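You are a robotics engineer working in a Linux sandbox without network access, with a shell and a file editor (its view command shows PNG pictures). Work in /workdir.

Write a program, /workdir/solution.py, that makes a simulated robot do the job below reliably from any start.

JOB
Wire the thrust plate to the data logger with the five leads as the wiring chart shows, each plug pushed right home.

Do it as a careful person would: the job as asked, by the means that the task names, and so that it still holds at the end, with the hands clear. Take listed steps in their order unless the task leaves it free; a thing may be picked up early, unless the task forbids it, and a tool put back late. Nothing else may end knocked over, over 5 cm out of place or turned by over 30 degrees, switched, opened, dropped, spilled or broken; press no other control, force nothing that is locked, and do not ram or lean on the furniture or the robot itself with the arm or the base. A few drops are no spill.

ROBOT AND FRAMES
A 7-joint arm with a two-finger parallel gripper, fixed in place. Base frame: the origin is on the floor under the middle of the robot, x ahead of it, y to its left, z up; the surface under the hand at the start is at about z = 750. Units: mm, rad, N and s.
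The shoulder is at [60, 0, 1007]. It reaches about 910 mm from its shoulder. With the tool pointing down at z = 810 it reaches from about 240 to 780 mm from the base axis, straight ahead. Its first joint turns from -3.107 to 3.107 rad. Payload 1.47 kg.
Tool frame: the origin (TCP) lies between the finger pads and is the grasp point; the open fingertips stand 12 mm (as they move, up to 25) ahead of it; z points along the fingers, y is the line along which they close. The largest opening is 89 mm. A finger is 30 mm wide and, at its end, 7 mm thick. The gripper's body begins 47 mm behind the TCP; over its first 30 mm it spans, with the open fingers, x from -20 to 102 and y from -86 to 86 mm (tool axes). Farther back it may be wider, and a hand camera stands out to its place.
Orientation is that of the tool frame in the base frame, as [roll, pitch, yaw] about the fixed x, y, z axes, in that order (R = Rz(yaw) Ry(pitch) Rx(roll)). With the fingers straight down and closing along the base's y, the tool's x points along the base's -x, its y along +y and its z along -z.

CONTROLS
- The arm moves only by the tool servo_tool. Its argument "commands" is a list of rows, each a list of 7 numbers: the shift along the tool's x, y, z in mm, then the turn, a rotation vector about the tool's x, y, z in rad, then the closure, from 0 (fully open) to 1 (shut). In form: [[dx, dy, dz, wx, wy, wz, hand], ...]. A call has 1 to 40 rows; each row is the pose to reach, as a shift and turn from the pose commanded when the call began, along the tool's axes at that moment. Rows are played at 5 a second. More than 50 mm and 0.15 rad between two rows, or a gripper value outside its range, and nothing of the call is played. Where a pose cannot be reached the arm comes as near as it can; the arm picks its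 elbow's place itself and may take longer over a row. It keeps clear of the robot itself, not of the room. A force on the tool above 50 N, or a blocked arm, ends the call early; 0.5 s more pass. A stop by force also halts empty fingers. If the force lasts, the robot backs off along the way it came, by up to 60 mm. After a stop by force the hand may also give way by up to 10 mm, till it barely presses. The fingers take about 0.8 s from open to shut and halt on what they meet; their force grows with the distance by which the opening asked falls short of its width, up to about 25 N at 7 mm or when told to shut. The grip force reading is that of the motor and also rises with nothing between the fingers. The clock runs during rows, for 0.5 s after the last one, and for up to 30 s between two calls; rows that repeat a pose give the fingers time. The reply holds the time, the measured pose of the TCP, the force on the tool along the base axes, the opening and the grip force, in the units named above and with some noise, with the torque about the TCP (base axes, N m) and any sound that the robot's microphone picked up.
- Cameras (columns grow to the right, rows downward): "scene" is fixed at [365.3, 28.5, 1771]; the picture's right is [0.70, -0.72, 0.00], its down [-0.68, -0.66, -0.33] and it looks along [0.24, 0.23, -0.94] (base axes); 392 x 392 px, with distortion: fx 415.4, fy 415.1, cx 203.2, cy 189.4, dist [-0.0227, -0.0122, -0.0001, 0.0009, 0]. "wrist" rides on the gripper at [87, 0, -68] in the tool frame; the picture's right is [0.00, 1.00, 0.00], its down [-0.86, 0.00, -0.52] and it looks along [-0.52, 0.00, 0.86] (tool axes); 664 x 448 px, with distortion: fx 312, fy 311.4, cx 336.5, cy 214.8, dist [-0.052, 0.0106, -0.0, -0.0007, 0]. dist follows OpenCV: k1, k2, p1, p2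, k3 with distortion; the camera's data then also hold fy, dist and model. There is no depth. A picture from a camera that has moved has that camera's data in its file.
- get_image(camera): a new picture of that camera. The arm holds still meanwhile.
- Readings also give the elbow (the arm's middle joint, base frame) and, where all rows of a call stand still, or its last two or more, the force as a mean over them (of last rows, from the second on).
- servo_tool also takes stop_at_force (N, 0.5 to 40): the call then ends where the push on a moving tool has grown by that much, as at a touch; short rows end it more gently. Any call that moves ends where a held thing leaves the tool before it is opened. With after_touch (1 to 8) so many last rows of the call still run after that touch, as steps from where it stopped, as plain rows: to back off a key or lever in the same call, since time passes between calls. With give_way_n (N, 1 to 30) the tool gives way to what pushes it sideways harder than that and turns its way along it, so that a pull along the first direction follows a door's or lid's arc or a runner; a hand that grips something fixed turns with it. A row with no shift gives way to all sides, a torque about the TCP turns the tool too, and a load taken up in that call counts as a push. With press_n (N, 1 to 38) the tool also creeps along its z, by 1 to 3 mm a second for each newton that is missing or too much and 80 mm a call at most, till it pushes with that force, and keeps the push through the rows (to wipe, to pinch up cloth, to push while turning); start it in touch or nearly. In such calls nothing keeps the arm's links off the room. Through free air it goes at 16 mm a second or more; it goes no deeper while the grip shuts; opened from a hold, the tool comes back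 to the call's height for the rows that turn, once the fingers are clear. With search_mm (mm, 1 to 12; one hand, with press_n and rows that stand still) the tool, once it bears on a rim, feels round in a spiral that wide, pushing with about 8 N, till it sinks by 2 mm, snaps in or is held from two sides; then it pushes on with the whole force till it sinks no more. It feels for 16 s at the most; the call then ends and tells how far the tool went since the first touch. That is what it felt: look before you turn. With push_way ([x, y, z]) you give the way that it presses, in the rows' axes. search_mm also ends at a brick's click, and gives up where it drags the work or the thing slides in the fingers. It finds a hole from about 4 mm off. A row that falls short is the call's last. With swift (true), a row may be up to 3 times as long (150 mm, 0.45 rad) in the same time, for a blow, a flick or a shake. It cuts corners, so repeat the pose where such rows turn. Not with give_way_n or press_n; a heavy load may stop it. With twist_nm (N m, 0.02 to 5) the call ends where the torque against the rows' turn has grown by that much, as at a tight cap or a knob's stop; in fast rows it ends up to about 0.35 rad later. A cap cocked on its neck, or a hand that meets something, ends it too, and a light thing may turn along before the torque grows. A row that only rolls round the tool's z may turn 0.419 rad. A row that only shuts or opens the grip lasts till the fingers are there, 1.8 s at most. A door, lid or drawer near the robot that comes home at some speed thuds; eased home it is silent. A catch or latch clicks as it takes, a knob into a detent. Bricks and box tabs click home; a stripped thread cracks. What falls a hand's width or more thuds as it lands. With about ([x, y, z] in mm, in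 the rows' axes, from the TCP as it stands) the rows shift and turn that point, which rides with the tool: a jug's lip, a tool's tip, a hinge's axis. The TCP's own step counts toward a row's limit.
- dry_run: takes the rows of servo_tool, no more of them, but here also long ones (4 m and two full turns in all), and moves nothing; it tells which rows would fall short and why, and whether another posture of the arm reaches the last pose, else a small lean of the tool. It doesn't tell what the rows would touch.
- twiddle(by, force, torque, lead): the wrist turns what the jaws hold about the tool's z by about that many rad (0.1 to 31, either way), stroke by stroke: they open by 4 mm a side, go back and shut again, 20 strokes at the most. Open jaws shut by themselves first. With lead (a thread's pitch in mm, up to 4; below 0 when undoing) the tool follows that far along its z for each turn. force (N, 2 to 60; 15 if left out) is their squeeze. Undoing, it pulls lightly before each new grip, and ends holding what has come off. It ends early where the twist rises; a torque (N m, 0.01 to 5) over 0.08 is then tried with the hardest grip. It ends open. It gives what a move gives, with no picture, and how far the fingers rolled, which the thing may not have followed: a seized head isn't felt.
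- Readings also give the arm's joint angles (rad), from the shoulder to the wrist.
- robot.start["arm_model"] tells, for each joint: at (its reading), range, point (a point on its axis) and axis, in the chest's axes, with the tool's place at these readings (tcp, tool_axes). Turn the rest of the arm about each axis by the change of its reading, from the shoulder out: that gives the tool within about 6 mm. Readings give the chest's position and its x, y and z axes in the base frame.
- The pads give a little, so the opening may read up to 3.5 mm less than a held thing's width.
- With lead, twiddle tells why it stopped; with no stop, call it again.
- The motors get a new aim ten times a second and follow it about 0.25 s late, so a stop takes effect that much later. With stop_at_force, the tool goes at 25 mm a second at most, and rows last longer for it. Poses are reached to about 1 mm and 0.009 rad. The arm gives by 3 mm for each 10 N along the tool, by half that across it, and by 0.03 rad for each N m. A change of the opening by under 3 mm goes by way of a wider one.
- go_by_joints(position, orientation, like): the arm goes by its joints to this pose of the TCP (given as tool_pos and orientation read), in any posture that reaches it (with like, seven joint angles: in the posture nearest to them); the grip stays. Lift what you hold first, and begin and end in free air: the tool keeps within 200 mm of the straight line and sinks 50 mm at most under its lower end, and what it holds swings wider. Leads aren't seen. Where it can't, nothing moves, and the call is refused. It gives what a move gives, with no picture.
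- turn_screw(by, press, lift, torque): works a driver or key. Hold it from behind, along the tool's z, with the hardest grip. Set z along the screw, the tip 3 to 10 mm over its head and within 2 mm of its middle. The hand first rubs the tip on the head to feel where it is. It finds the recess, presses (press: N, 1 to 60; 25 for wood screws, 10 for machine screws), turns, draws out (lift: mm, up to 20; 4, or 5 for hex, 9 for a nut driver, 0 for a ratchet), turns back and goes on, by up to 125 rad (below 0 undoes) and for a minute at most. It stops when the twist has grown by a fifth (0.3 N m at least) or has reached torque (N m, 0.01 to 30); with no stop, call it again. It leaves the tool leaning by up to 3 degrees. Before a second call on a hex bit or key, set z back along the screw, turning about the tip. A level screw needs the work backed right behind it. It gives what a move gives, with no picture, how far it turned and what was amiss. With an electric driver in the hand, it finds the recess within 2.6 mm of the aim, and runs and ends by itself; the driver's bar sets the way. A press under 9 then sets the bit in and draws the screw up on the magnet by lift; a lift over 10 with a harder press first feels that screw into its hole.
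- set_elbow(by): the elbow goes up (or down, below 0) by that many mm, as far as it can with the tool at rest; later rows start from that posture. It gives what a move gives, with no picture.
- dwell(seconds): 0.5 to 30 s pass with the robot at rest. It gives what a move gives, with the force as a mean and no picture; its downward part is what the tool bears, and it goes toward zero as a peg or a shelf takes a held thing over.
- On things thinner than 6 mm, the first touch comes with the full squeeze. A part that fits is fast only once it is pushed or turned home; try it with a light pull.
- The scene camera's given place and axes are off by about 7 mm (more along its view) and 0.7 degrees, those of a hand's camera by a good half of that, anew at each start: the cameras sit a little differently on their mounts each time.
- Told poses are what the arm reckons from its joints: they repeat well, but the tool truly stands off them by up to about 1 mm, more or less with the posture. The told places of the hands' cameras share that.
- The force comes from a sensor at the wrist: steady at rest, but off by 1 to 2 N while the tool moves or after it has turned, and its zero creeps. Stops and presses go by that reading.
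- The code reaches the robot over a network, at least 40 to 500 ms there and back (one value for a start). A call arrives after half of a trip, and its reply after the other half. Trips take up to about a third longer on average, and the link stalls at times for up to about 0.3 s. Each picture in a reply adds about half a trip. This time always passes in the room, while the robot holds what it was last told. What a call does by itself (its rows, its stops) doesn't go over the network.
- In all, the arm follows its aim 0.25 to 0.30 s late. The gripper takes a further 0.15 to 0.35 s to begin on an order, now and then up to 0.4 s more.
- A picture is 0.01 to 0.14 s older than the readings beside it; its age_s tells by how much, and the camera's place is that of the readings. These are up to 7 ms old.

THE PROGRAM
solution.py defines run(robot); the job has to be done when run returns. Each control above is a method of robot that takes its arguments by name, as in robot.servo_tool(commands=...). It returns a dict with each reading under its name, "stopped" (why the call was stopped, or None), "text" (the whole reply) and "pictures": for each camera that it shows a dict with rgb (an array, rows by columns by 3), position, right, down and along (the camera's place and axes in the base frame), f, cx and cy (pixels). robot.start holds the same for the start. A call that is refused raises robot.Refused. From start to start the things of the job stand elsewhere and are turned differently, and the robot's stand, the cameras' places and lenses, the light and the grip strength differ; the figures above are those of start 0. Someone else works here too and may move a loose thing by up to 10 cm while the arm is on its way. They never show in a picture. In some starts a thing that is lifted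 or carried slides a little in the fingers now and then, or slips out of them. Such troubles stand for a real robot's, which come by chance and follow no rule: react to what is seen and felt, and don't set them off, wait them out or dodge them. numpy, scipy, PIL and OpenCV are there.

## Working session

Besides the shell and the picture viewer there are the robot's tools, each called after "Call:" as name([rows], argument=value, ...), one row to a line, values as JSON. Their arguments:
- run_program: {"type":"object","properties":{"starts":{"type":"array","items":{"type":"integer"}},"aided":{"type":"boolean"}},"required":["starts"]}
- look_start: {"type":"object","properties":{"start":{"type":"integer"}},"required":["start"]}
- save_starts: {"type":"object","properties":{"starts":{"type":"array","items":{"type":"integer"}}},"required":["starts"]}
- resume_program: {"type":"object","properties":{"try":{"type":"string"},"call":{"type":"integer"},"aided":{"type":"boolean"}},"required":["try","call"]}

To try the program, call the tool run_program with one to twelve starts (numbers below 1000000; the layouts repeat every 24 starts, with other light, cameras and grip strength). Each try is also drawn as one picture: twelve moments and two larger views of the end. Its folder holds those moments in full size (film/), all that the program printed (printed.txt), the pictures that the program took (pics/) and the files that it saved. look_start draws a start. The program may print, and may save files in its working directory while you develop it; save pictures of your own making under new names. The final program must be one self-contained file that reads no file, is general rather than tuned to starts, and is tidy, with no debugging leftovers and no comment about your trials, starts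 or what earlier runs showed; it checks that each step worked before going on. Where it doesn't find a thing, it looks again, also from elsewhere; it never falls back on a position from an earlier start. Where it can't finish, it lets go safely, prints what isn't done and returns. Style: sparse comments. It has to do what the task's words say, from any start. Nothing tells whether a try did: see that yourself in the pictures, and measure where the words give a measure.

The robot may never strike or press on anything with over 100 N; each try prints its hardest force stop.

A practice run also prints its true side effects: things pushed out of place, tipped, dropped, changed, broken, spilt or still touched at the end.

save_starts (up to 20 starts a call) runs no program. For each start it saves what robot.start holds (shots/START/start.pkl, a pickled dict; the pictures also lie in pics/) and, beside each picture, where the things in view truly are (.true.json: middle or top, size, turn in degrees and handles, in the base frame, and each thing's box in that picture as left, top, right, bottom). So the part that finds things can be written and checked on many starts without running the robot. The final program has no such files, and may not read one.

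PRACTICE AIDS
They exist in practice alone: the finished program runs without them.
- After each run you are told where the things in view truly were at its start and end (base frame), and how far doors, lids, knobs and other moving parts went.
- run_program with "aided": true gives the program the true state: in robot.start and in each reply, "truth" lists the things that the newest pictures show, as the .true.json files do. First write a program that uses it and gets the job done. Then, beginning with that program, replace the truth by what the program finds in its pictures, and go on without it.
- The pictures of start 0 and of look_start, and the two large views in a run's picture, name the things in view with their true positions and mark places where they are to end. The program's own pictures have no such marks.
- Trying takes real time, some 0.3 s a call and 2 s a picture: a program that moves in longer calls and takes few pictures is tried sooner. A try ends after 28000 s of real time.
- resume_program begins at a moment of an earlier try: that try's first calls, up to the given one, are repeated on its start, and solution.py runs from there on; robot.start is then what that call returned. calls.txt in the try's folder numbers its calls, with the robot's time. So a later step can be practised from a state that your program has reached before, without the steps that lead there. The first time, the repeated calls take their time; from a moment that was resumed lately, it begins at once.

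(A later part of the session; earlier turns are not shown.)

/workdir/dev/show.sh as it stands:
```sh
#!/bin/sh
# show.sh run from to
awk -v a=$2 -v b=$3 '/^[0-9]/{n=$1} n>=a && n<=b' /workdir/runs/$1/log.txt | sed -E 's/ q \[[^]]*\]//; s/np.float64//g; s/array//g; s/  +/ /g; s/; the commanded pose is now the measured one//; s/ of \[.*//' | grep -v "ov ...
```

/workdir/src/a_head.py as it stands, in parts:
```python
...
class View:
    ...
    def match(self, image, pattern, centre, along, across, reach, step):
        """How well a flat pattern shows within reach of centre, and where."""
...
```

Call:
run_program(starts=[263,267,272,280,287,291])

```text
start 263: the program ran to its end; ended at 517 s after 239 calls; force stops 1, the hardest at 50 N; side effects: none; picture: runs/021_start263/film.png
truly, at the start (base frame, mm): white lead middle [521.0, 181.0, 755.0]; white plug middle [528.0, 372.0, 757.0], turned 176.0 degrees; white plug middle [564.0, 3.0, 758.0], turned 34.0 degrees; red lead middle [533.0, 208.0, 753.0]; red plug middle [553.0, 499.0, 757.0], turned 177.0 degrees; red plug middle [528.0, -83.0, 757.0], turned 1.0 degrees; green lead middle [455.0, 290.0, 753.0]; green plug middle [456.0, 524.0, 757.0], turned 180.0 degrees; green plug middle [455.0, 55.0, 757.0], turned 0.0 degrees; blue lead middle [431.0, 259.0, 753.0]; blue plug middle [421.0, 553.0, 757.0], turned -178.0 degrees; blue plug middle [441.0, -35.0, 757.0], turned 2.0 degrees; yellow lead middle [383.0, 229.0, 753.0]; yellow plug middle [369.0, 463.0, 757.0], turned -177.0 degrees; yellow plug middle [396.0, -5.0, 757.0], turned 3.0 degrees; mug middle [640.0, -320.0, 972.0], turned -120.0 degrees
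truly, at the end (base frame, mm): white lead middle [467.0, 230.0, 766.0]; white plug middle [567.0, 296.0, 784.0], turned 90.0 degrees; white plug middle [566.0, 184.0, 785.0], turned 90.0 degrees; red lead middle [463.0, 285.0, 763.0]; red plug middle [568.0, 503.0, 784.0], turned 91.0 degrees; red plug middle [568.0, 80.0, 784.0], turned 90.0 degrees; green lead middle [476.0, 184.0, 771.0]; green plug middle [568.0, 348.0, 784.0], turned 91.0 degrees; green plug middle [568.0, 27.0, 784.0], turned 90.0 degrees; blue lead middle [459.0, 190.0, 765.0]; blue plug middle [569.0, 400.0, 784.0], turned 90.0 degrees; blue plug middle [568.0, -24.0, 785.0], turned 90.0 degrees; yellow lead middle [476.0, 289.0, 772.0]; yellow plug middle [569.0, 452.0, 784.0], turned 90.0 degrees; yellow plug middle [568.0, 132.0, 784.0], turned 90.0 degrees

start 267: the program ran to its end; ended at 432 s after 208 calls; force stops 0; side effects: none; picture: runs/021_start267/film.png
truly, at the start (base frame, mm): white lead middle [444.0, 178.0, 756.0]; white plug middle [480.0, 347.0, 757.0], turned -37.0 degrees; white plug middle [513.0, 5.0, 757.0], turned -146.0 degrees; red lead middle [492.0, 181.0, 753.0]; red plug middle [498.0, 475.0, 757.0], turned 179.0 degrees; red plug middle [491.0, -113.0, 757.0], turned 1.0 degrees; green lead middle [316.0, 91.0, 754.0]; green plug middle [307.0, 325.0, 758.0], turned 179.0 degrees; green plug middle [326.0, -143.0, 757.0], turned 1.0 degrees; blue lead middle [389.0, 195.0, 753.0]; blue plug middle [384.0, 489.0, 757.0], turned -179.0 degrees; blue plug middle [395.0, -100.0, 757.0], turned 1.0 degrees; yellow lead middle [324.0, 227.0, 754.0]; yellow plug middle [348.0, 458.0, 757.0], turned 176.0 degrees; yellow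 plug middle [328.0, -3.0, 758.0], turned 9.0 degrees
truly, at the end (base frame, mm): white lead middle [417.0, 199.0, 771.0]; white plug middle [517.0, 246.0, 784.0], turned -90.0 degrees; white plug middle [516.0, 134.0, 785.0], turned -90.0 degrees; red lead middle [413.0, 240.0, 763.0]; red plug middle [518.0, 454.0, 784.0], turned 90.0 degrees; red plug middle [518.0, 30.0, 784.0], turned 89.0 degrees; green lead middle [423.0, 136.0, 775.0]; green plug middle [518.0, 298.0, 785.0], turned 91.0 degrees; green plug middle [518.0, -22.0, 785.0], turned 90.0 degrees; blue lead middle [411.0, 136.0, 764.0]; blue plug middle [518.0, 350.0, 785.0], turned 90.0 degrees; blue plug middle [518.0, -74.0, 785.0], turned 89.0 degrees; yellow lead middle [425.0, 238.0, 774.0]; yellow plug middle [518.0, 401.0, 784.0], turned 91.0 degrees; yellow plug middle [518.0, 82.0, 785.0], turned 89.0 degrees

start 272: the program ran to its end; ended at 450 s after 204 calls; force stops 0; side effects: none; picture: runs/021_start272/film.png
truly, at the start (base frame, mm): white lead middle [547.0, 207.0, 753.0]; white plug middle [571.0, 399.0, 757.0], turned 168.0 degrees; white plug middle [540.0, 15.0, 757.0], turned -1.0 degrees; red lead middle [526.0, 275.0, 753.0]; red plug middle [553.0, 568.0, 757.0], turned 175.0 degrees; red plug middle [500.0, -19.0, 757.0], turned -5.0 degrees; green lead middle [443.0, 270.0, 754.0]; green plug middle [370.0, 486.0, 758.0], turned -150.0 degrees; green plug middle [461.0, 37.0, 757.0], turned 0.0 degrees; blue lead middle [443.0, 314.0, 753.0]; blue plug middle [464.0, 608.0, 757.0], turned 176.0 degrees; blue plug middle [426.0, 20.0, 757.0], turned -4.0 degrees; yellow lead middle [385.0, 355.0, 753.0]; yellow plug middle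 [381.0, 590.0, 757.0], turned -179.0 degrees; yellow plug middle [388.0, 121.0, 757.0], turned 1.0 degrees
truly, at the end (base frame, mm): white lead middle [468.0, 274.0, 767.0]; white plug middle [567.0, 346.0, 784.0], turned 90.0 degrees; white plug middle [566.0, 234.0, 785.0], turned 90.0 degrees; red lead middle [470.0, 341.0, 766.0]; red plug middle [568.0, 553.0, 784.0], turned 91.0 degrees; red plug middle [568.0, 130.0, 784.0], turned 89.0 degrees; green lead middle [476.0, 242.0, 766.0]; green plug middle [568.0, 398.0, 785.0], turned 90.0 degrees; green plug middle [568.0, 78.0, 785.0], turned 89.0 degrees; blue lead middle [462.0, 240.0, 763.0]; blue plug middle [569.0, 450.0, 784.0], turned 90.0 degrees; blue plug middle [568.0, 26.0, 784.0], turned 90.0 degrees; yellow lead middle [475.0, 338.0, 772.0]; yellow plug middle [568.0, 502.0, 784.0], turned 91.0 degrees; yellow plug middle [568.0, 182.0, 784.0], turned 90.0 degrees

start 280: the program ran to its end; ended at 463 s after 196 calls; force stops 0; side effects: none; picture: runs/021_start280/film.png
truly, at the start (base frame, mm): white lead middle [559.0, 242.0, 753.0]; white plug middle [573.0, 433.0, 757.0], turned 178.0 degrees; white plug middle [547.0, 50.0, 757.0], turned -1.0 degrees; red lead middle [536.0, 364.0, 753.0]; red plug middle [569.0, 657.0, 757.0], turned 174.0 degrees; red plug middle [504.0, 71.0, 757.0], turned -6.0 degrees; green lead middle [457.0, 357.0, 753.0]; green plug middle [471.0, 591.0, 757.0], turned 177.0 degrees; green plug middle [443.0, 123.0, 757.0], turned -3.0 degrees; blue lead middle [487.0, 307.0, 753.0]; blue plug middle [525.0, 599.0, 757.0], turned 173.0 degrees; blue plug middle [449.0, 15.0, 757.0], turned -7.0 degrees; yellow lead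 middle [368.0, 248.0, 753.0]; yellow plug middle [357.0, 482.0, 757.0], turned -177.0 degrees; yellow plug middle [379.0, 14.0, 757.0], turned 3.0 degrees
truly, at the end (base frame, mm): white lead middle [465.0, 284.0, 769.0]; white plug middle [566.0, 346.0, 785.0], turned 90.0 degrees; white plug middle [567.0, 234.0, 784.0], turned 90.0 degrees; red lead middle [461.0, 339.0, 763.0]; red plug middle [569.0, 554.0, 784.0], turned 90.0 degrees; red plug middle [568.0, 130.0, 785.0], turned 90.0 degrees; green lead middle [475.0, 234.0, 770.0]; green plug middle [568.0, 398.0, 785.0], turned 91.0 degrees; green plug middle [568.0, 78.0, 785.0], turned 90.0 degrees; blue lead middle [465.0, 243.0, 763.0]; blue plug middle [568.0, 450.0, 784.0], turned 90.0 degrees; blue plug middle [568.0, 26.0, 785.0], turned 90.0 degrees; yellow lead middle [475.0, 338.0, 773.0]; yellow plug middle [569.0, 502.0, 785.0], turned 90.0 degrees; yellow plug middle [568.0, 182.0, 785.0], turned 90.0 degrees

start 287: the program ran to its end; ended at 471 s after 230 calls; force stops 0; side effects: none; picture: runs/021_start287/film.png
truly, at the start (base frame, mm): white lead middle [521.0, 181.0, 755.0]; white plug middle [528.0, 372.0, 757.0], turned 176.0 degrees; white plug middle [564.0, 3.0, 758.0], turned 34.0 degrees; red lead middle [533.0, 208.0, 753.0]; red plug middle [553.0, 499.0, 757.0], turned 177.0 degrees; red plug middle [528.0, -83.0, 757.0], turned 1.0 degrees; green lead middle [455.0, 290.0, 753.0]; green plug middle [456.0, 524.0, 757.0], turned 180.0 degrees; green plug middle [455.0, 55.0, 757.0], turned 0.0 degrees; blue lead middle [431.0, 259.0, 753.0]; blue plug middle [421.0, 553.0, 757.0], turned -178.0 degrees; blue plug middle [441.0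, -35.0, 757.0], turned 2.0 degrees; yellow lead middle [383.0, 229.0, 753.0]; yellow plug middle [369.0, 463.0, 757.0], turned -177.0 degrees; yellow plug middle [396.0, -5.0, 757.0], turned 3.0 degrees
truly, at the end (base frame, mm): white lead middle [471.0, 231.0, 769.0]; white plug middle [567.0, 296.0, 784.0], turned 90.0 degrees; white plug middle [566.0, 183.0, 785.0], turned 91.0 degrees; red lead middle [470.0, 293.0, 765.0]; red plug middle [568.0, 504.0, 784.0], turned 90.0 degrees; red plug middle [568.0, 80.0, 784.0], turned 90.0 degrees; green lead middle [481.0, 201.0, 765.0]; green plug middle [568.0, 348.0, 784.0], turned 90.0 degrees; green plug middle [568.0, 28.0, 785.0], turned 89.0 degrees; blue lead middle [459.0, 191.0, 763.0]; blue plug middle [568.0, 400.0, 784.0], turned 90.0 degrees; blue plug middle [568.0, -24.0, 784.0], turned 89.0 degrees; yellow lead middle [482.0, 274.0, 775.0]; yellow plug middle [568.0, 451.0, 784.0], turned 92.0 degrees; yellow plug middle [568.0, 132.0, 784.0], turned 90.0 degrees

start 291: the program ran to its end; ended at 404 s after 192 calls; force stops 0; side effects: none; picture: runs/021_start291/film.png
truly, at the start (base frame, mm): white lead middle [444.0, 178.0, 756.0]; white plug middle [480.0, 347.0, 757.0], turned -37.0 degrees; white plug middle [513.0, 5.0, 757.0], turned -146.0 degrees; red lead middle [492.0, 181.0, 753.0]; red plug middle [498.0, 475.0, 757.0], turned 179.0 degrees; red plug middle [491.0, -113.0, 757.0], turned 1.0 degrees; green lead middle [316.0, 91.0, 754.0]; green plug middle [307.0, 325.0, 758.0], turned 179.0 degrees; green plug middle [326.0, -143.0, 757.0], turned 1.0 degrees; blue lead middle [389.0, 195.0, 753.0]; blue plug middle [384.0, 489.0, 757.0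], turned -179.0 degrees; blue plug middle [395.0, -100.0, 757.0], turned 1.0 degrees; yellow lead middle [324.0, 227.0, 754.0]; yellow plug middle [348.0, 458.0, 757.0], turned 176.0 degrees; yellow plug middle [328.0, -3.0, 758.0], turned 9.0 degrees; mug middle [590.0, -370.0, 972.0], turned -120.0 degrees
truly, at the end (base frame, mm): white lead middle [417.0, 199.0, 771.0]; white plug middle [517.0, 246.0, 784.0], turned -90.0 degrees; white plug middle [517.0, 134.0, 784.0], turned -90.0 degrees; red lead middle [413.0, 240.0, 763.0]; red plug middle [519.0, 454.0, 784.0], turned 90.0 degrees; red plug middle [518.0, 30.0, 784.0], turned 90.0 degrees; green lead middle [424.0, 136.0, 774.0]; green plug middle [518.0, 298.0, 785.0], turned 91.0 degrees; green plug middle [518.0, -22.0, 784.0], turned 90.0 degrees; blue lead middle [411.0, 136.0, 763.0]; blue plug middle [518.0, 350.0, 785.0], turned 90.0 degrees; blue plug middle [518.0, -74.0, 784.0], turned 90.0 degrees; yellow lead middle [425.0, 238.0, 774.0]; yellow plug middle [518.0, 402.0, 784.0], turned 91.0 degrees; yellow plug middle [518.0, 82.0, 785.0], turned 90.0 degrees
```

```bash
cd /workdir; python3 dev/sum.py 021; grep -n "50 N\|stopped in row" runs/021_start263/log.txt | cut -c1-330 | sed -E 's/ q \[[^]]*\]//'; cat runs/021_start263/printed.txt
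```

```text
021_start263 516s w+@13 PUTDOWN | w+@26 TOW | r+@44 PINCH cable w3.2 | w-@54 PINCH | [58 descend>move STOP the force on the tool change] cable w13.6 | w-@62 PINCH | [66 descend>move STOP the force on the tool change] cable w0.0 | r+@71 | r-@86 | [90 descend>move STOP the force on the tool change] | [91 take>grip STOP the held thing left the tool] w0.0 | [92 take>grip STOP the force on the tool passed] w14.4 | w-@96 PINCH | [100 descend>move STOP the force on the tool change] cable w2.8 | w-@106 | r-@121 | g+@136 PUTDOWN | g+@147 | g-@163 | b+@178 | b-@193 | y-@208 | y+@223
021_start267 431s w-@13 PINCH cable w3.3 | w-@23 | w+@38 | r+@53 PUTDOWN | r+@67 REACH75 PUTDOWN | r-@82 | [86 descend>move STOP the force on the tool change] | r+@98 | b-@114 | b+@129 | y+@145 | y-@161 | g+@176 | g-@192
021_start272 449s w-@13 PUTDOWN | w+@26 PINCH cable w2.9 | w+@36 | w-@52 | r-@67 | r+@83 PUTDOWN | r+@96 | b+@112 | g-@127 | b-@142 | g+@157 | y+@173 | y-@189
021_start280 462s w-@13 PUTDOWN | w-@26 TOW | w+@43 | r+@58 PUTDOWN | b+@71 | g+@87 | r+@102 | r-@118 | g-@133 | b-@149 | y-@164 | y+@180
021_start287 470s w+@13 PUTDOWN | w+@26 TOW | r+@44 PINCH cable w2.4 | w-@54 PINCH cable w3.6 | w-@64 | [68 descend>move STOP the force on the tool change] PUTDOWN | w-@78 | r-@93 PUTDOWN | r-@106 | r+@121 | g+@136 | g-@152 | b-@167 | b+@183 | y-@199 | y+@214
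021_start291 404s w-@13 PINCH cable w3.2 | w-@23 | w+@38 | r-@53 | r+@68 PUTDOWN | r+@81 | b-@97 | b+@113 | y+@129 | y-@145 | g+@160 | g-@176
44:39 push_home>push t 88.5 [557.7 296.1 806.5] [ 0.1  7.3 -0.5] F [-0.9 -0.1 -0.8] w 16.8 stopped in row 2: it sank and bears again, or is held from two sides; the commanded pose is now the measured one {'the tool went since the first touch': [7.4, 0.2, 1.0], 'heard': 'snap', 'stopped in r
71:58 descend>move t 138.5 [436.9 145.4 782.6] [-82.5   0.2   0.1] F [-0.3  0.1  1.7] w 13.6 stopped in row 21: the force on the tool changed by as much as was asked; the commanded pose now lies on the row's line, as far along as the tool got {'stopped in row 21': "the force on the tool cha
83:66 descend>move t 158.5 [433.6 164.5 779.2] [-86.2   0.1  -0. ] F [ 0.1 -0.2  0.7] w 13.2 stopped in row 20: the force on the tool changed by as much as was asked; the commanded pose now lies on the row's line, as far along as the tool got {'stopped in row 20': "the force on the tool cha
103:82 push_home>push t 192.0 [558.5 504.4 806.6] [ 0.2  7.1 -0.9] F [-2.  -0.1 -0.3] w 16.8 stopped in row 2: it sank and bears again, or is held from two sides; the commanded pose is now the measured one {'the tool went since the first touch': [6.9, 0.2, 1.3], 'heard': 'snap', 'stopped in
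115:90 descend>move t 211.1 [497.8  26.1 784.8] [-64.8   2.3  18.1] F [-0.5 -0.4  1. ] w 22.8 stopped in row 19: the force on the tool changed by as much as was asked; the commanded pose now lies on the row's line, as far along as the tool got {'stopped in row 19': "the force on the tool ch
116:91 take>grip t 212.7 [496.7  27.1 784.1] [-64.8   2.3  18.1] F [ 0.   0.  -0.3] w 0.0 stopped in row 2: the held thing left the tool; the commanded pose is now the measured one {'stopped in row 2': 'the held thing left the tool; the commanded pose is now the measured one'}
117:92 take>grip t 213.8 [498.1  27.4 786.4] [-64.9   2.3  18.4] F [-0.2  0.2  4.9] w 14.4 stopped in row 1: the force on the tool passed its limit at 50 N (the readings are from after the stop); the commanded pose is now the measured one {'stops so far': '1, the hardest at 50 N', 'stopped 
118:93 take>grip t 215.8 [498.   27.  786.8] [-65.    2.4  18.5] F [-0.1  0.2 -0.3] w 22.8  {'stops so far': '1, the hardest at 50 N'}
119:94 rise>move t 217.4 [497.6  27.2 873.3] [-64.6   2.5  18.2] F [-0.1  0.   0.1] w 22.8  {'stops so far': '1, the hardest at 50 N'}
120:95 overlook>move t 220.6 [ 409.5  253.7 1096.3] [-0.3 20.2  0.2] F [0.  0.  0.1] w 26.8  {'stops so far': '1, the hardest at 50 N'}
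124:97 look_at>move t 226.0 [450.5 105.8 890. ] [-23.6  11.2  -0.2] F [ 0.   0.2 -0.1] w 26.8  {'stops so far': '1, the hardest at 50 N'}
127:99 descend>move t 227.5 [518.   78.1 870.9] [-24.    0.1  -0. ] F [-0.2  0.3 -0.2] w 12.8  {'stops so far': '1, the hardest at 50 N'}
128:100 descend>move t 232.5 [516.6  78.9 775.2] [-23.5   0.1   0. ] F [ 0.2 -0.1  0.1] w 12.8 stopped in row 21: the force on the tool changed by as much as was asked; the commanded pose now lies on the row's line, as far along as the tool got {'stops so far': '1, the hardest at 50 N', 'st
129:101 drag>grip t 234.1 [516.5  79.  775.2] [-23.5   0.1   0. ] F [ 0.1  0.3 -0.1] w 2.8  {'stops so far': '1, the hardest at 50 N'}
131:102 drag>move t 239.3 [460.5 147.5 780.5] [-24.    0.1  -0.1] F [-0.4 -0.4  2.2] w 2.8  {'stops so far': '1, the hardest at 50 N'}
132:103 drag>grip t 240.7 [460.5 147.5 779.5] [-24.    0.1  -0.1] F [0.  0.1 0.5] w 12.8  {'stops so far': '1, the hardest at 50 N'}
133:104 rise>move t 242.3 [460.7 146.3 875.5] [-24.    0.1  -0. ] F [ 0.4 -0.1 -0.3] w 12.8  {'stops so far': '1, the hardest at 50 N'}
134:105 overlook>move t 244.5 [ 408.4  254.8 1096.4] [-0.1 20.1  0.1] F [ 0.1 -0.4 -0.3] w 26.8  {'stops so far': '1, the hardest at 50 N'}
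138:107 look_at>move t 249.5 [428.4 146.6 889.4] [-18.3  11.5  -0.3] F [0.1 0.2 0.2] w 26.8  {'stops so far': '1, the hardest at 50 N'}
141:109 descend>move t 251.6 [488.2 128.2 870.2] [-17.    9.5   0.2] F [-0.3 -0.3 -0.2] w 26.8  {'stops so far': '1, the hardest at 50 N'}
142:110 descend>move t 256.2 [487.9 127.7 778.6] [-16.9   9.8  -0.2] F [0.4 0.1 0.1] w 26.8  {'stops so far': '1, the hardest at 50 N'}
143:111 take>grip t 257.9 [487.9 127.6 778.5] [-16.9   9.8  -0.2] F [0.2 0.1 0.1] w 17.2  {'stops so far': '1, the hardest at 50 N'}
144:112 lift>move t 259.2 [487.7 127.4 829.1] [-16.9   9.8  -0.2] F [ 0.   0.1 -0.3] w 17.2  {'stops so far': '1, the hardest at 50 N'}
146:114 insert>move t 260.8 [516.1 183.6 826.2] [-0.2  9.9  0.3] F [ 0.2 -0.2 -0.4] w 17.2  {'stops so far': '1, the hardest at 50 N'}
148:116 insert>move t 262.2 [538.2 182.8 801.8] [ 0.2  9.6 -0.3] F [0.1 0.  0.1] w 17.2  {'stops so far': '1, the hardest at 50 N'}
149:117 push_home>push t 269.2 [558.7 184.2 807.2] [ 0.3  6.  -0.3] F [-1.2  0.1 -0.6] w 16.8 stopped in row 2: it sank and bears again, or is held from two sides; the commanded pose is now the measured one {'the tool went since the first touch': [9.4, 0.7, 5.8], 'heard': 'snap', 'stops so 
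151:118 let_go>grip t 270.6 [558.7 184.2 807.2] [ 0.3  6.  -0.3] F [ 0.4  0.1 -0.2] w 26.8  {'stops so far': '1, the hardest at 50 N'}
152:119 let_go>move t 272.2 [555.8 184.5 875.3] [ 0.3  6.  -0.3] F [ 0.2  0.1 -0.2] w 26.8  {'stops so far': '1, the hardest at 50 N'}
153:120 overlook>move t 274.4 [ 409.5  254.4 1096.4] [ 0.1 19.9 -0.2] F [0.7 0.3 0.1] w 26.8  {'stops so far': '1, the hardest at 50 N'}
157:122 look_at>move t 279.7 [481.5  89.9 889.7] [-56.2  11.3  -0.1] F [0.2 0.1 0.2] w 26.8  {'stops so far': '1, the hardest at 50 N'}
160:124 descend>move t 281.9 [515.6  38.4 869.4] [-55.4   9.6   0. ] F [ 0.1 -0.1 -0.1] w 26.8  {'stops so far': '1, the hardest at 50 N'}
161:125 descend>move t 286.5 [515.1  38.4 778.4] [-55.4   9.6  -0.1] F [0.2 0.1 0.2] w 26.8  {'stops so far': '1, the hardest at 50 N'}
162:126 take>grip t 287.9 [515.1  38.5 779.5] [-55.4   9.6  -0.1] F [0.  0.  0.2] w 17.2  {'stops so far': '1, the hardest at 50 N'}
163:127 lift>move t 289.3 [515.3  38.7 830.4] [-55.4   9.7   0. ] F [ 0.1  0.  -0.3] w 17.2  {'stops so far': '1, the hardest at 50 N'}
165:129 insert>move t 292.0 [515.   79.3 828.9] [-0.1  9.8 -0.2] F [ 0.  -0.1 -0.2] w 17.2  {'stops so far': '1, the hardest at 50 N'}
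167:131 insert>move t 293.5 [537.8  79.8 805.8] [-0.3  9.9 -0.2] F [ 0.  -0.1  0.1] w 17.2  {'stops so far': '1, the hardest at 50 N'}
168:132 push_home>push t 301.8 [558.8  79.8 806.8] [0.2 8.4 0.8] F [-0.7  0.1 -0.7] w 17.2 stopped in row 2: it sank and bears again, or is held from two sides; the commanded pose is now the measured one {'the tool went since the first touch': [6.7, -0.5, 0.6], 'heard': 'snap', 'stops so fa
170:133 let_go>grip t 303.2 [558.8  79.8 806.8] [0.3 8.4 0.8] F [ 0.2 -0.1 -0.1] w 26.8  {'stops so far': '1, the hardest at 50 N'}
171:134 let_go>move t 304.9 [554.9  79.2 875.2] [0.2 8.4 0.8] F [ 0.  -0.3 -0.3] w 26.8  {'stops so far': '1, the hardest at 50 N'}
172:135 overlook>move t 307.3 [ 408.5  254.2 1096.1] [ 0.3 20.1 -0.1] F [ 0.2 -0.1  0.1] w 26.8  {'stops so far': '1, the hardest at 50 N'}
176:137 look_at>move t 313.6 [456.5 450.7 890.4] [89.9 11.7  0.2] F [0.3 0.1 0.2] w 26.8  {'stops so far': '1, the hardest at 50 N'}
179:139 descend>move t 315.2 [455.7 512.6 870.3] [89.6 17.  -0. ] F [-0.1  0.   0.1] w 26.8  {'stops so far': '1, the hardest at 50 N'}
180:140 descend>move t 319.8 [455.8 512.3 780. ] [89.6 17.1  0. ] F [-0.1  0.4  0.2] w 26.8  {'stops so far': '1, the hardest at 50 N'}
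181:141 take>grip t 321.4 [455.8 512.3 780.2] [89.6 17.1  0. ] F [-0.4  0.2  0.5] w 16.8  {'stops so far': '1, the hardest at 50 N'}
182:142 lift>move t 322.9 [456.  512.1 830.4] [89.6 17.   0. ] F [-0.1 -0.1  0.1] w 0.0  {'stops so far': '1, the hardest at 50 N'}
184:144 put_down>grip t 324.6 [456.  512.2 830.3] [89.6 17.1  0. ] F [-0.1 -0.1  0.2] w 26.8  {'stops so far': '1, the hardest at 50 N'}
185:145 rise>move t 325.9 [455.9 511.8 874.6] [89.6 17.  -0. ] F [ 0.2  0.  -0.1] w 26.8  {'stops so far': '1, the hardest at 50 N'}
186:146 overlook>move t 329.8 [ 409.7  253.3 1095.8] [-0.  20.1  0.5] F [ 0.1 -0.1 -0.1] w 26.8  {'stops so far': '1, the hardest at 50 N'}
190:148 look_at>move t 335.4 [453.6 456.3 889. ] [89.9 11.1  0.1] F [-0.1  0.2  0.1] w 26.8  {'stops so far': '1, the hardest at 50 N'}
193:150 descend>move t 337.1 [454.4 517.8 869.4] [89.  21.9 -0.3] F [0.2 0.  0.1] w 26.8  {'stops so far': '1, the hardest at 50 N'}
194:151 descend>move t 341.5 [453.7 517.9 780.8] [89.1 21.7  0.2] F [-0.1  0.  -0.1] w 26.8  {'stops so far': '1, the hardest at 50 N'}
195:152 take>grip t 342.9 [453.7 517.9 781. ] [89.1 21.7  0.2] F [0.  0.1 0.3] w 17.2  {'stops so far': '1, the hardest at 50 N'}
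196:153 lift>move t 344.3 [453.4 517.5 831.8] [89.1 21.7  0.2] F [ 0.   0.  -0.4] w 16.8  {'stops so far': '1, the hardest at 50 N'}
198:155 insert>move t 348.2 [514.2 348.2 831.2] [ 0.1 22.  -0.2] F [ 0.   0.1 -0.3] w 17.2  {'stops so far': '1, the hardest at 50 N'}
200:157 insert>move t 349.7 [535.6 347.4 807.2] [ 0.2 21.8  0.3] F [ 0.1 -0.3 -0.3] w 17.2  {'stops so far': '1, the hardest at 50 N'}
201:158 push_home>push t 355.1 [555.7 348.3 808.5] [ 0.4 19.3 -0.3] F [-0.8  0.1 -0.4] w 16.8 stopped in row 2: it sank and bears again, or is held from two sides; the commanded pose is now the measured one {'the tool went since the first touch': [6.7, 0.3, 1.3], 'heard': 'snap', 'stops so 
203:159 let_go>grip t 356.5 [555.7 348.3 808.6] [ 0.4 19.3 -0.3] F [ 0.1  0.  -0.2] w 26.8  {'stops so far': '1, the hardest at 50 N'}
204:160 let_go>move t 358.1 [546.2 347.8 874.6] [ 0.4 19.3 -0.3] F [-0.1  0.  -0.2] w 26.8  {'stops so far': '1, the hardest at 50 N'}
205:161 overlook>move t 360.4 [ 410.   254.4 1096.4] [ 0.1 19.9 -0. ] F [ 0.6 -0.7  0. ] w 26.8  {'stops so far': '1, the hardest at 50 N'}
206:162 overlook>jump t 362.2 [ 408.7  254.4 1096. ] [ 0.1 20.2  0.2] F [ 0.3  0.  -0.1] w 26.8  {'stops so far': '1, the hardest at 50 N'}
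210:164 look_at>move t 367.7 [442.1  69.8 890.2] [-71.4  11.6  -0.3] F [0.2 0.1 0.1] w 26.8  {'stops so far': '1, the hardest at 50 N'}
213:166 descend>move t 369.4 [462.8  14.5 870.5] [-70.   17.2   0.2] F [0.1 0.2 0. ] w 26.8  {'stops so far': '1, the hardest at 50 N'}
214:167 descend>move t 374.0 [461.9  14.2 780.6] [-70.   17.2   0.1] F [-0.1 -0.1  0.9] w 27.2  {'stops so far': '1, the hardest at 50 N'}
215:168 take>grip t 375.4 [462.   14.3 780.7] [-69.9  17.2   0.1] F [0.  0.  0.3] w 16.8  {'stops so far': '1, the hardest at 50 N'}
216:169 lift>move t 376.8 [462.3  14.5 830.5] [-69.8  17.3  -0.2] F [-0.3  0.3  0.1] w 16.8  {'stops so far': '1, the hardest at 50 N'}
218:171 insert>move t 380.1 [514.3  26.5 831.5] [-0.1 17.3  0.1] F [ 0.1 -0.1  0. ] w 17.2  {'stops so far': '1, the hardest at 50 N'}
220:173 insert>move t 381.6 [535.7  28.  807. ] [-0.1 17.3  0.1] F [0.2 0.3 0. ] w 17.2  {'stops so far': '1, the hardest at 50 N'}
221:174 push_home>push t 392.9 [557.7  27.2 808.2] [ 1.4 15.6  0.8] F [-0.4  0.4 -0.8] w 16.8 stopped in row 2: it sank and bears again, or is held from two sides; the commanded pose is now the measured one {'the tool went since the first touch': [6.3, -1.1, 0.8], 'heard': 'snap', 'stops so
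223:175 let_go>grip t 394.3 [557.7  27.2 808.2] [ 1.4 15.6  0.8] F [-0.1 -0.2  0. ] w 26.8  {'stops so far': '1, the hardest at 50 N'}
224:176 let_go>move t 395.9 [549.5  26.6 874.2] [ 1.4 15.7  0.7] F [ 0.1  0.1 -0.3] w 26.8  {'stops so far': '1, the hardest at 50 N'}
225:177 overlook>move t 398.6 [ 408.7  254.6 1097.1] [ 0.1 19.9 -0. ] F [-0.2  0.1  0. ] w 26.8  {'stops so far': '1, the hardest at 50 N'}
229:179 look_at>move t 404.2 [426.  479.1 889.3] [93.3 11.5 -0.1] F [ 0.2 -0.1  0.1] w 26.8  {'stops so far': '1, the hardest at 50 N'}
232:181 descend>move t 406.0 [420.9 542.2 869.9] [91.8  9.7 -0.1] F [ 0.  -0.1 -0.3] w 26.8  {'stops so far': '1, the hardest at 50 N'}
233:182 descend>move t 410.6 [421.3 541.9 778.5] [91.8  9.7 -0.1] F [0.  0.1 0. ] w 26.8  {'stops so far': '1, the hardest at 50 N'}
234:183 take>grip t 412.2 [421.2 542.  778.8] [91.9  9.6  0.4] F [0.2 0.1 0. ] w 16.8  {'stops so far': '1, the hardest at 50 N'}
235:184 lift>move t 413.6 [421.3 542.3 829. ] [91.9  9.6  0.4] F [-0.3 -0.1 -0.2] w 16.8  {'stops so far': '1, the hardest at 50 N'}
237:186 insert>move t 417.5 [516.  399.8 829.9] [ 0.3  9.9 -0.1] F [ 0.2  0.2 -0.1] w 17.2  {'stops so far': '1, the hardest at 50 N'}
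239:188 insert>move t 419.0 [537.2 399.3 805.2] [-0.1  9.7 -0.1] F [-0.2 -0.2  0. ] w 17.2  {'stops so far': '1, the hardest at 50 N'}
240:189 push_home>push t 423.3 [558.1 400.5 805.7] [ 0.   7.1 -0.9] F [-1.5  0.4 -0.2] w 16.8 stopped in row 2: it sank and bears again, or is held from two sides; the commanded pose is now the measured one {'the tool went since the first touch': [7.1, 0.6, 1.4], 'heard': 'snap', 'stops so 
242:190 let_go>grip t 424.7 [558.1 400.5 805.6] [ 0.   7.1 -0.9] F [ 0.   0.  -0.1] w 26.8  {'stops so far': '1, the hardest at 50 N'}
243:191 let_go>move t 426.4 [554.9 401.2 875. ] [ 0.   7.1 -0.9] F [-0.3  0.2 -0.3] w 26.8  {'stops so far': '1, the hardest at 50 N'}
244:192 overlook>move t 428.8 [ 409.2  254.2 1095.7] [ 0.1 20.   0. ] F [-0.1  0.1 -0.5] w 26.8  {'stops so far': '1, the hardest at 50 N'}
248:194 look_at>move t 433.8 [423.    6.5 890.5] [-67.2  11.4  -0.2] F [ 0.2 -0.4 -0.1] w 26.8  {'stops so far': '1, the hardest at 50 N'}
251:196 descend>move t 435.4 [446.1 -49.9 870.7] [-64.9   9.9   0.1] F [0.2 0.3 0.1] w 26.8  {'stops so far': '1, the hardest at 50 N'}
252:197 descend>move t 440.0 [447.3 -49.2 778.3] [-64.4   9.9   0.1] F [ 0.1 -0.3  0.1] w 26.8  {'stops so far': '1, the hardest at 50 N'}
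253:198 take>grip t 441.4 [447.3 -49.2 778.4] [-64.4   9.9   0.1] F [ 0.1 -0.3  0.1] w 17.2  {'stops so far': '1, the hardest at 50 N'}
254:199 lift>move t 442.8 [447.6 -49.3 829.4] [-64.4   9.9   0.2] F [ 0.1 -0.1 -0.4] w 17.2  {'stops so far': '1, the hardest at 50 N'}
256:201 insert>move t 445.9 [515.9 -24.6 828.3] [-0.3  9.5  0.3] F [0.  0.2 0. ] w 17.2  {'stops so far': '1, the hardest at 50 N'}
258:203 insert>move t 447.4 [537.2 -25.  804.8] [ 0.2  9.6 -0.1] F [-0.2  0.  -0.3] w 17.2  {'stops so far': '1, the hardest at 50 N'}
259:204 push_home>push t 451.6 [559.7 -24.  805.9] [-0.1  7.1  0.4] F [-1.   0.3 -0.7] w 16.8 stopped in row 2: it sank and bears again, or is held from two sides; the commanded pose is now the measured one {'the tool went since the first touch': [9.3, 0.2, 1.0], 'heard': 'snap', 'stops so 
261:205 let_go>grip t 453.0 [559.7 -24.  805.9] [-0.1  7.1  0.4] F [-0.1 -0.3 -0.3] w 26.8  {'stops so far': '1, the hardest at 50 N'}
262:206 let_go>move t 454.6 [557.  -24.3 875.1] [-0.1  7.2  0.4] F [ 0.  -0.2 -0.2] w 26.8  {'stops so far': '1, the hardest at 50 N'}
263:207 overlook>move t 457.4 [ 408.6  254.3 1096.5] [ 0.1 19.7 -0.1] F [ 0.1 -0.2 -0.1] w 26.8  {'stops so far': '1, the hardest at 50 N'}
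267:209 look_at>move t 462.3 [385.4  66.1 890.1] [-81.3  11.3   0.2] F [ 0.1 -0.1  0. ] w 26.8  {'stops so far': '1, the hardest at 50 N'}
270:211 descend>move t 464.0 [392.5   4.8 869.7] [-80.1   9.9  -0.2] F [ 0.  -0.2 -0.2] w 26.8  {'stops so far': '1, the hardest at 50 N'}
271:212 descend>move t 468.6 [393.2   5.3 778.7] [-80.2   9.8   0.1] F [ 0.2 -0.2  0.1] w 26.8  {'stops so far': '1, the hardest at 50 N'}
272:213 take>grip t 470.2 [393.2   5.3 778.7] [-80.2   9.8   0.1] F [-0.2  0.  -0.2] w 16.8  {'stops so far': '1, the hardest at 50 N'}
273:214 lift>move t 471.6 [392.9   5.5 829.6] [-80.2   9.8   0.1] F [ 0.2  0.4 -0.2] w 16.8  {'stops so far': '1, the hardest at 50 N'}
275:216 insert>move t 475.2 [515.7 131.3 829.1] [ 0.3 10.   0.2] F [-0.1 -0.3 -0.5] w 17.2  {'stops so far': '1, the hardest at 50 N'}
277:218 insert>move t 476.7 [537.5 131.5 804.9] [-0.2  9.5 -0. ] F [ 0.1 -0.2 -0.4] w 17.2  {'stops so far': '1, the hardest at 50 N'}
278:219 push_home>push t 481.0 [559.4 132.2 806.3] [ 0.1  7.3 -0.1] F [-1.2 -0.2 -0.8] w 17.2 stopped in row 2: it sank and bears again, or is held from two sides; the commanded pose is now the measured one {'the tool went since the first touch': [6.9, -0.1, 0.9], 'heard': 'snap', 'stops so
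280:220 let_go>grip t 482.4 [559.3 132.2 806.3] [ 0.1  7.3 -0.1] F [-0.1  0.  -0.2] w 26.8  {'stops so far': '1, the hardest at 50 N'}
281:221 let_go>move t 484.0 [555.  132.  874.6] [ 0.1  7.3 -0.1] F [ 0.  -0.1  0. ] w 26.8  {'stops so far': '1, the hardest at 50 N'}
282:222 overlook>move t 486.4 [ 409.   255.  1095.7] [-0.  20.  -0.4] F [ 0.1 -0.2 -0.3] w 26.8  {'stops so far': '1, the hardest at 50 N'}
286:224 look_at>move t 491.7 [367.  387.2 890.3] [88.  11.7 -0.2] F [ 0.  -0.1 -0.1] w 26.8  {'stops so far': '1, the hardest at 50 N'}
289:226 descend>move t 493.5 [368.4 448.6 870.7] [85.7  9.6  0.2] F [ 0.3 -0.3  0.3] w 26.8  {'stops so far': '1, the hardest at 50 N'}
290:227 descend>move t 498.1 [368.8 447.5 778.3] [85.2  9.9 -0.2] F [-0.1  0.2  0.2] w 26.8  {'stops so far': '1, the hardest at 50 N'}
291:228 take>grip t 499.5 [368.8 447.5 778.4] [85.2  9.9 -0.2] F [-0.2  0.   0.5] w 17.2  {'stops so far': '1, the hardest at 50 N'}
292:229 lift>move t 500.9 [368.6 447.2 829.1] [85.2  9.9 -0.2] F [-0.1  0.3  0. ] w 17.2  {'stops so far': '1, the hardest at 50 N'}
294:231 insert>move t 504.6 [515.6 452.1 829.1] [0.5 9.5 0.1] F [-0.1 -0.1 -0.5] w 17.2  {'stops so far': '1, the hardest at 50 N'}
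296:233 insert>move t 506.1 [537.3 450.7 804.5] [-0.1  9.9  0.1] F [-0.1 -0.1 -0.2] w 17.2  {'stops so far': '1, the hardest at 50 N'}
297:234 push_home>push t 510.1 [558.8 452.7 806.4] [-0.2  6.2 -0.8] F [-1.   0.5 -0.9] w 16.8 stopped in row 2: it sank and bears again, or is held from two sides; the commanded pose is now the measured one {'the tool went since the first touch': [8.8, 0.5, 2.2], 'heard': 'snap', 'stops so 
299:235 let_go>grip t 511.5 [558.8 452.7 806.4] [-0.2  6.2 -0.8] F [-0.2  0.1 -0.2] w 26.8  {'stops so far': '1, the hardest at 50 N'}
300:236 let_go>move t 513.1 [555.9 453.5 875.1] [-0.2  6.2 -0.8] F [ 0.1  0.  -0.2] w 26.8  {'stops so far': '1, the hardest at 50 N'}
301:237 overlook>move t 515.7 [ 410.2  254.4 1096.4] [ 0.2 19.7 -0.2] F [-0.1 -0.1 -0.3] w 26.8  {'stops so far': '1, the hardest at 50 N'}
302:238 overlook>jump t 516.6 [ 408.7  254.4 1096.1] [ 0.2 20.1  0. ] F [-0.2  0.1 -0.1] w 26.8  {'stops so far': '1, the hardest at 50 N'}
```

```bash
cd /workdir && dev/show.sh 021_start267 67 90 200; grep -h "^75 " runs/021_start267/log.txt | cut -c1-600; grep -h "out of reach" runs/01[479]*/log.txt | cut -c1-170 | sed -E 's/ F \[[^]]*\]//' | head -12
```

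```text
67 take_stock>overlook PIC 18
 STOCK {('white', -1): (0.7), ('white', 1): (-0.7)} [('red', 0.92), ('red', 0.92), ('yellow', 0.86), ('yellow', 0.85), ('green', 0.96), ('green', 0.96), ('blue', 0.92), ('blue', 0.9)]
 CHOOSE ('red', 1) connect [446.2 464.6 757.5] 95.0
69 connect>look_at PIC 19
 PLUG [445.9 463.2 757.5] 95.0 0.98 (([95. , 9.7, -0. ]), 27.0, ([19.5, 0. , 24.9]), (1.0))
70 descend>move t 147.7 [446.7 454. 870.4] [94.9 9.8 0.2] F [-0.1 0.2 0.1] w 27.4 
71 descend>move t 152.3 [446.7 454.6 778.7] [94.9 9.9 0.2] F [0. 0. 0.] w 27.4 
72 take>grip t 153.7 [446.7 454.5 778.6] [94.9 9.9 0.2] F [-0.1 0. -0.1] w 17.0 
73 lift>move t 155.0 [446.5 454.6 829.5] [94.9 9.9 0.2] F [ 0. 0. -0.3] w 16.6 
74 connect>lift PIC 20
75 insert>move t 158.9 [465.6 452. 828.8] [5.9 9.8 0. ] F [ 0.1 -0.1 -0.1] w 17.0 {'out of reach, approached as far as the arm can': 'row 16 (row 16: joint 1 at its end (1 is at the shoulder); short b
76 put_down>move t 162.9 [447.1 454.8 829.5] [94.9 9.8 -0.1] F [-0.1 0. -0.3] w 17.0 
77 put_down>move t 165.9 [447.1 454.8 779.1] [94.9 9.8 -0.1] F [ 0.1 0. -0.1] w 17.0 
78 put_down>grip t 167.5 [447.1 454.8 779.2] [94.9 9.8 -0.1] F [-0.1 -0.1 0. ] w 26.6 
79 rise>move t 169.1 [446.4 454.7 875.1] [94.9 9.8 -0.1] F [ 0.1 -0.1 -0.2] w 26.6 
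81 overlook>jump t 175.2 [ 358.4 205.1 1095.8] [-0.2 20. 0. ] F [-0.2 -0.2 0.3] w 26.6 
82 take_stock>overlook PIC 21
 STOCK {('white', -1): (-0.0), ('white', 1): (0.0)} [('red', 0.92), ('red', 0.92), ('yellow', 0.85), ('yellow', 0.84), ('green', 0.97), ('green', 0.96), ('blue', 0.92), ('blue', 0.91)]
 CHOOSE ('red', -1) connect [484.5 -94.5 757.5] -72.0
84 connect>look_at PIC 22
 PLUG [484.2 -93.2 757.5] -71.6 0.98 (([-71.6, 30.4, 0. ]), 23, ([12.2, 0. , 34.5]), (5.1))
85 descend>move t 183.2 [480. -79.9 870. ] [-71.2 30.3 -0. ] F [-0.2 -0.3 0.1] w 22.9 
86 descend>move t 187.7 [479.7 -80.9 782.4] [-71.6 30.3 -0.1] F [-1.5 0.4 0. ] w 22.9 stopped in row 19: the force on the tool changed by as much as was asked; the commanded pose now lies on the row's
87 take>grip t 189.3 [480. -80.8 782.9] [-71.6 30.4 -0. ] F [ 0.5 -0.1 1.2] w 17.0 
88 lift>move t 190.7 [470.3 -80.6 832.4] [-71.6 30.3 -0.1] F [-0.1 0.1 -0.1] w 17.0 
89 connect>lift PIC 23
90 insert>move t 193.9 [461.5 29.8 834.4] [-0.2 30.7 0.1] F [-0.1 0. 0.2] w 17.0 
75 insert>move t 158.9 [465.6 452.  828.8] [5.9 9.8 0. ] F [ 0.1 -0.1 -0.1] w 17.0 q [ 3.1 -1.4 -1.5  1.7 -1.6  1.6  1.5]  {'out of reach, approached as far as the arm can': 'row 16 (row 16: joint 1 at its end (1 is at the shoulder); short by 1.0 mm and 0.105 rad)'}
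134 overlook>move t 286.9 [ 410.9  298.1 1090.1] [ 0.4 20.6 -0.4] w 26.8 q [ 1.6  1.1 -2.   1.5 -2.1 -1.7  3.1]  {'out of reach, approached as far as t
```

```bash
cd /workdir && awk '$1>=60 && $1<=81' runs/021_start267/log.txt | grep " q " | sed -E 's/^([0-9]+ [a-z_>]+) t [0-9.]+ (\[[^]]*\]) (\[[^]]*\]).* q (\[[^]]*\]).*/\1 \2 \3 \4/' | tr -s ' '; python3 - <<'E'
import glob,re,numpy as np,collections
C=collections.Counter();N=collections.Counter();mx=[]
for f in glob.glob('/workdir/runs/0[12][01479]_start*/log.txt'):
    m2=0
    for l in open(f):
        m=re.match(r'\d+ (\S+) t \S+ \[(.*?)\].* q \[(.*?)\]',l)
        if m:
            p=np.array(m[2].split(),float);q=np.array(m[3].split(),float)
            d=abs(q[0]-np.arctan2(p[1],p[0]-60)); N[m[1]]+=1
            if d>1.2: C[m[1]]+=1
            m2=max(m2,d)
    mx.append(round(m2,1))
print({k:(C[k],N[k]) for k in C}); print(sorted(mx))
E
```

```text
61 put_down>move [440.7 454.7 832.2] [ 89.2 2.1 -14.3] [ 1.5 0.5 -0.6 1.9 0.2 0.6 -0.7]
62 put_down>move [441.3 454.1 782.5] [ 89.2 2.1 -14.3] [ 1.4 0.6 -0.5 1.9 0.2 0.5 -0.8]
63 put_down>grip [441.2 454.1 782.5] [ 89.2 2.1 -14.3] [ 1.4 0.6 -0.5 1.9 0.2 0.5 -0.8]
64 rise>move [441.2 453.7 874.9] [ 89.2 2.1 -14.3] [ 1.5 0.5 -0.6 1.9 0.1 0.7 -0.7]
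65 overlook>move [ 356.9 203.8 1095.4] [-0.4 20.4 0.2] [ 1.3 -0.7 -0.4 2.3 -0.6 1.3 1.1]
66 overlook>jump [ 358.5 204.7 1096.3] [-0.3 20.2 -0. ] [ 1.3 -0.7 -0.4 2.3 -0.5 1.3 1.1]
68 look_at>move [450.9 393.8 889.8] [95. 11.4 -0.1] [ 2.9 -0.5 -2. 1.9 -0.4 0.8 -0.6]
70 descend>move [446.7 454. 870.4] [94.9 9.8 0.2] [ 3.1 -0.8 -2. 1.7 -0.8 1. -0.4]
71 descend>move [446.7 454.6 778.7] [94.9 9.9 0.2] [ 3.1 -1.1 -2. 1.7 -1.1 1. -0.2]
72 take>grip [446.7 454.5 778.6] [94.9 9.9 0.2] [ 3.1 -1.1 -2. 1.7 -1.1 1. -0.2]
73 lift>move [446.5 454.6 829.5] [94.9 9.9 0.2] [ 3. -1. -1.9 1.7 -1. 1. -0.3]
75 insert>move [465.6 452. 828.8] [5.9 9.8 0. ] [ 3.1 -1.4 -1.5 1.7 -1.6 1.6 1.5]
76 put_down>move [447.1 454.8 829.5] [94.9 9.8 -0.1] [ 3. -1.5 -1.5 1.7 -1.5 1.5 -0.1]
77 put_down>move [447.1 454.8 779.1] [94.9 9.8 -0.1] [ 3. -1.6 -1.6 1.7 -1.6 1.4 -0.1]
78 put_down>grip [447.1 454.8 779.2] [94.9 9.8 -0.1] [ 3. -1.6 -1.6 1.7 -1.6 1.4 -0.1]
79 rise>move [446.4 454.7 875.1] [94.9 9.8 -0.1] [ 3. -1.5 -1.4 1.7 -1.4 1.6 -0.1]
80 overlook>move [ 358.3 205. 1096.7] [ 0.1 20. -0.1] [ 2.2 -1.1 -0.7 2.2 -1. 1.9 1.5]
81 overlook>jump [ 358.4 205.1 1095.8] [-0.2 20. 0. ] [ 0.9 -0.6 -0.1 2.3 -0.3 1.2 0.9]
{'move': (40, 168), 'overlook>move': (12, 780), 'insert>move': (17, 812), 'push_home>push': (8, 485), 'let_go>grip': (8, 365), 'let_go>move': (8, 365), 'descend>move': (6, 996), 'take>grip': (5, 572), 'lift>move': (3, 493), 'take>move': (1, 220), 'look_at>move': (2, 526), 'put_down>move': (2, 176), 'put_down>grip': (1, 92), 'rise>move': (1, 138)}
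[np.float64(0.3), np.float64(0.5), np.float64(0.6), np.float64(0.7), np.float64(0.7), np.float64(0.7), np.float64(0.7), np.float64(0.8), np.float64(0.8), np.float64(0.8), np.float64(0.8), np.float64(0.9), np.float64(0.9), np.float64(0.9), np.float64(0.9), np.float64(0.9), np.float64(0.9), np.float64(0.9), np.float64(1.0), np.float64(1.0), np.float64(1.0), np.float64(1.1), np.float64(1.1), np.float64(1.1), np.float64(1.2), np.float64(1.2), np.float64(1.2), np.float64(1.2), np.float64(1.2), np.float64(1.2), np.float64(1.3), np.float64(1.3), np.float64(1.5), np.float64(1.6), np.float64(2.0), np.float64(2.0), np.float64(2.1), np.float64(2.1), np.float64(2.1), np.float64(2.1), np.float64(2.1), np.float64(2.2), np.float64(2.3), np.float64(2.3), np.float64(2.4), np.float64(2.4), np.float64(2.8), np.float64(2.8), np.float64(2.8), np.float64(2.9)]
```

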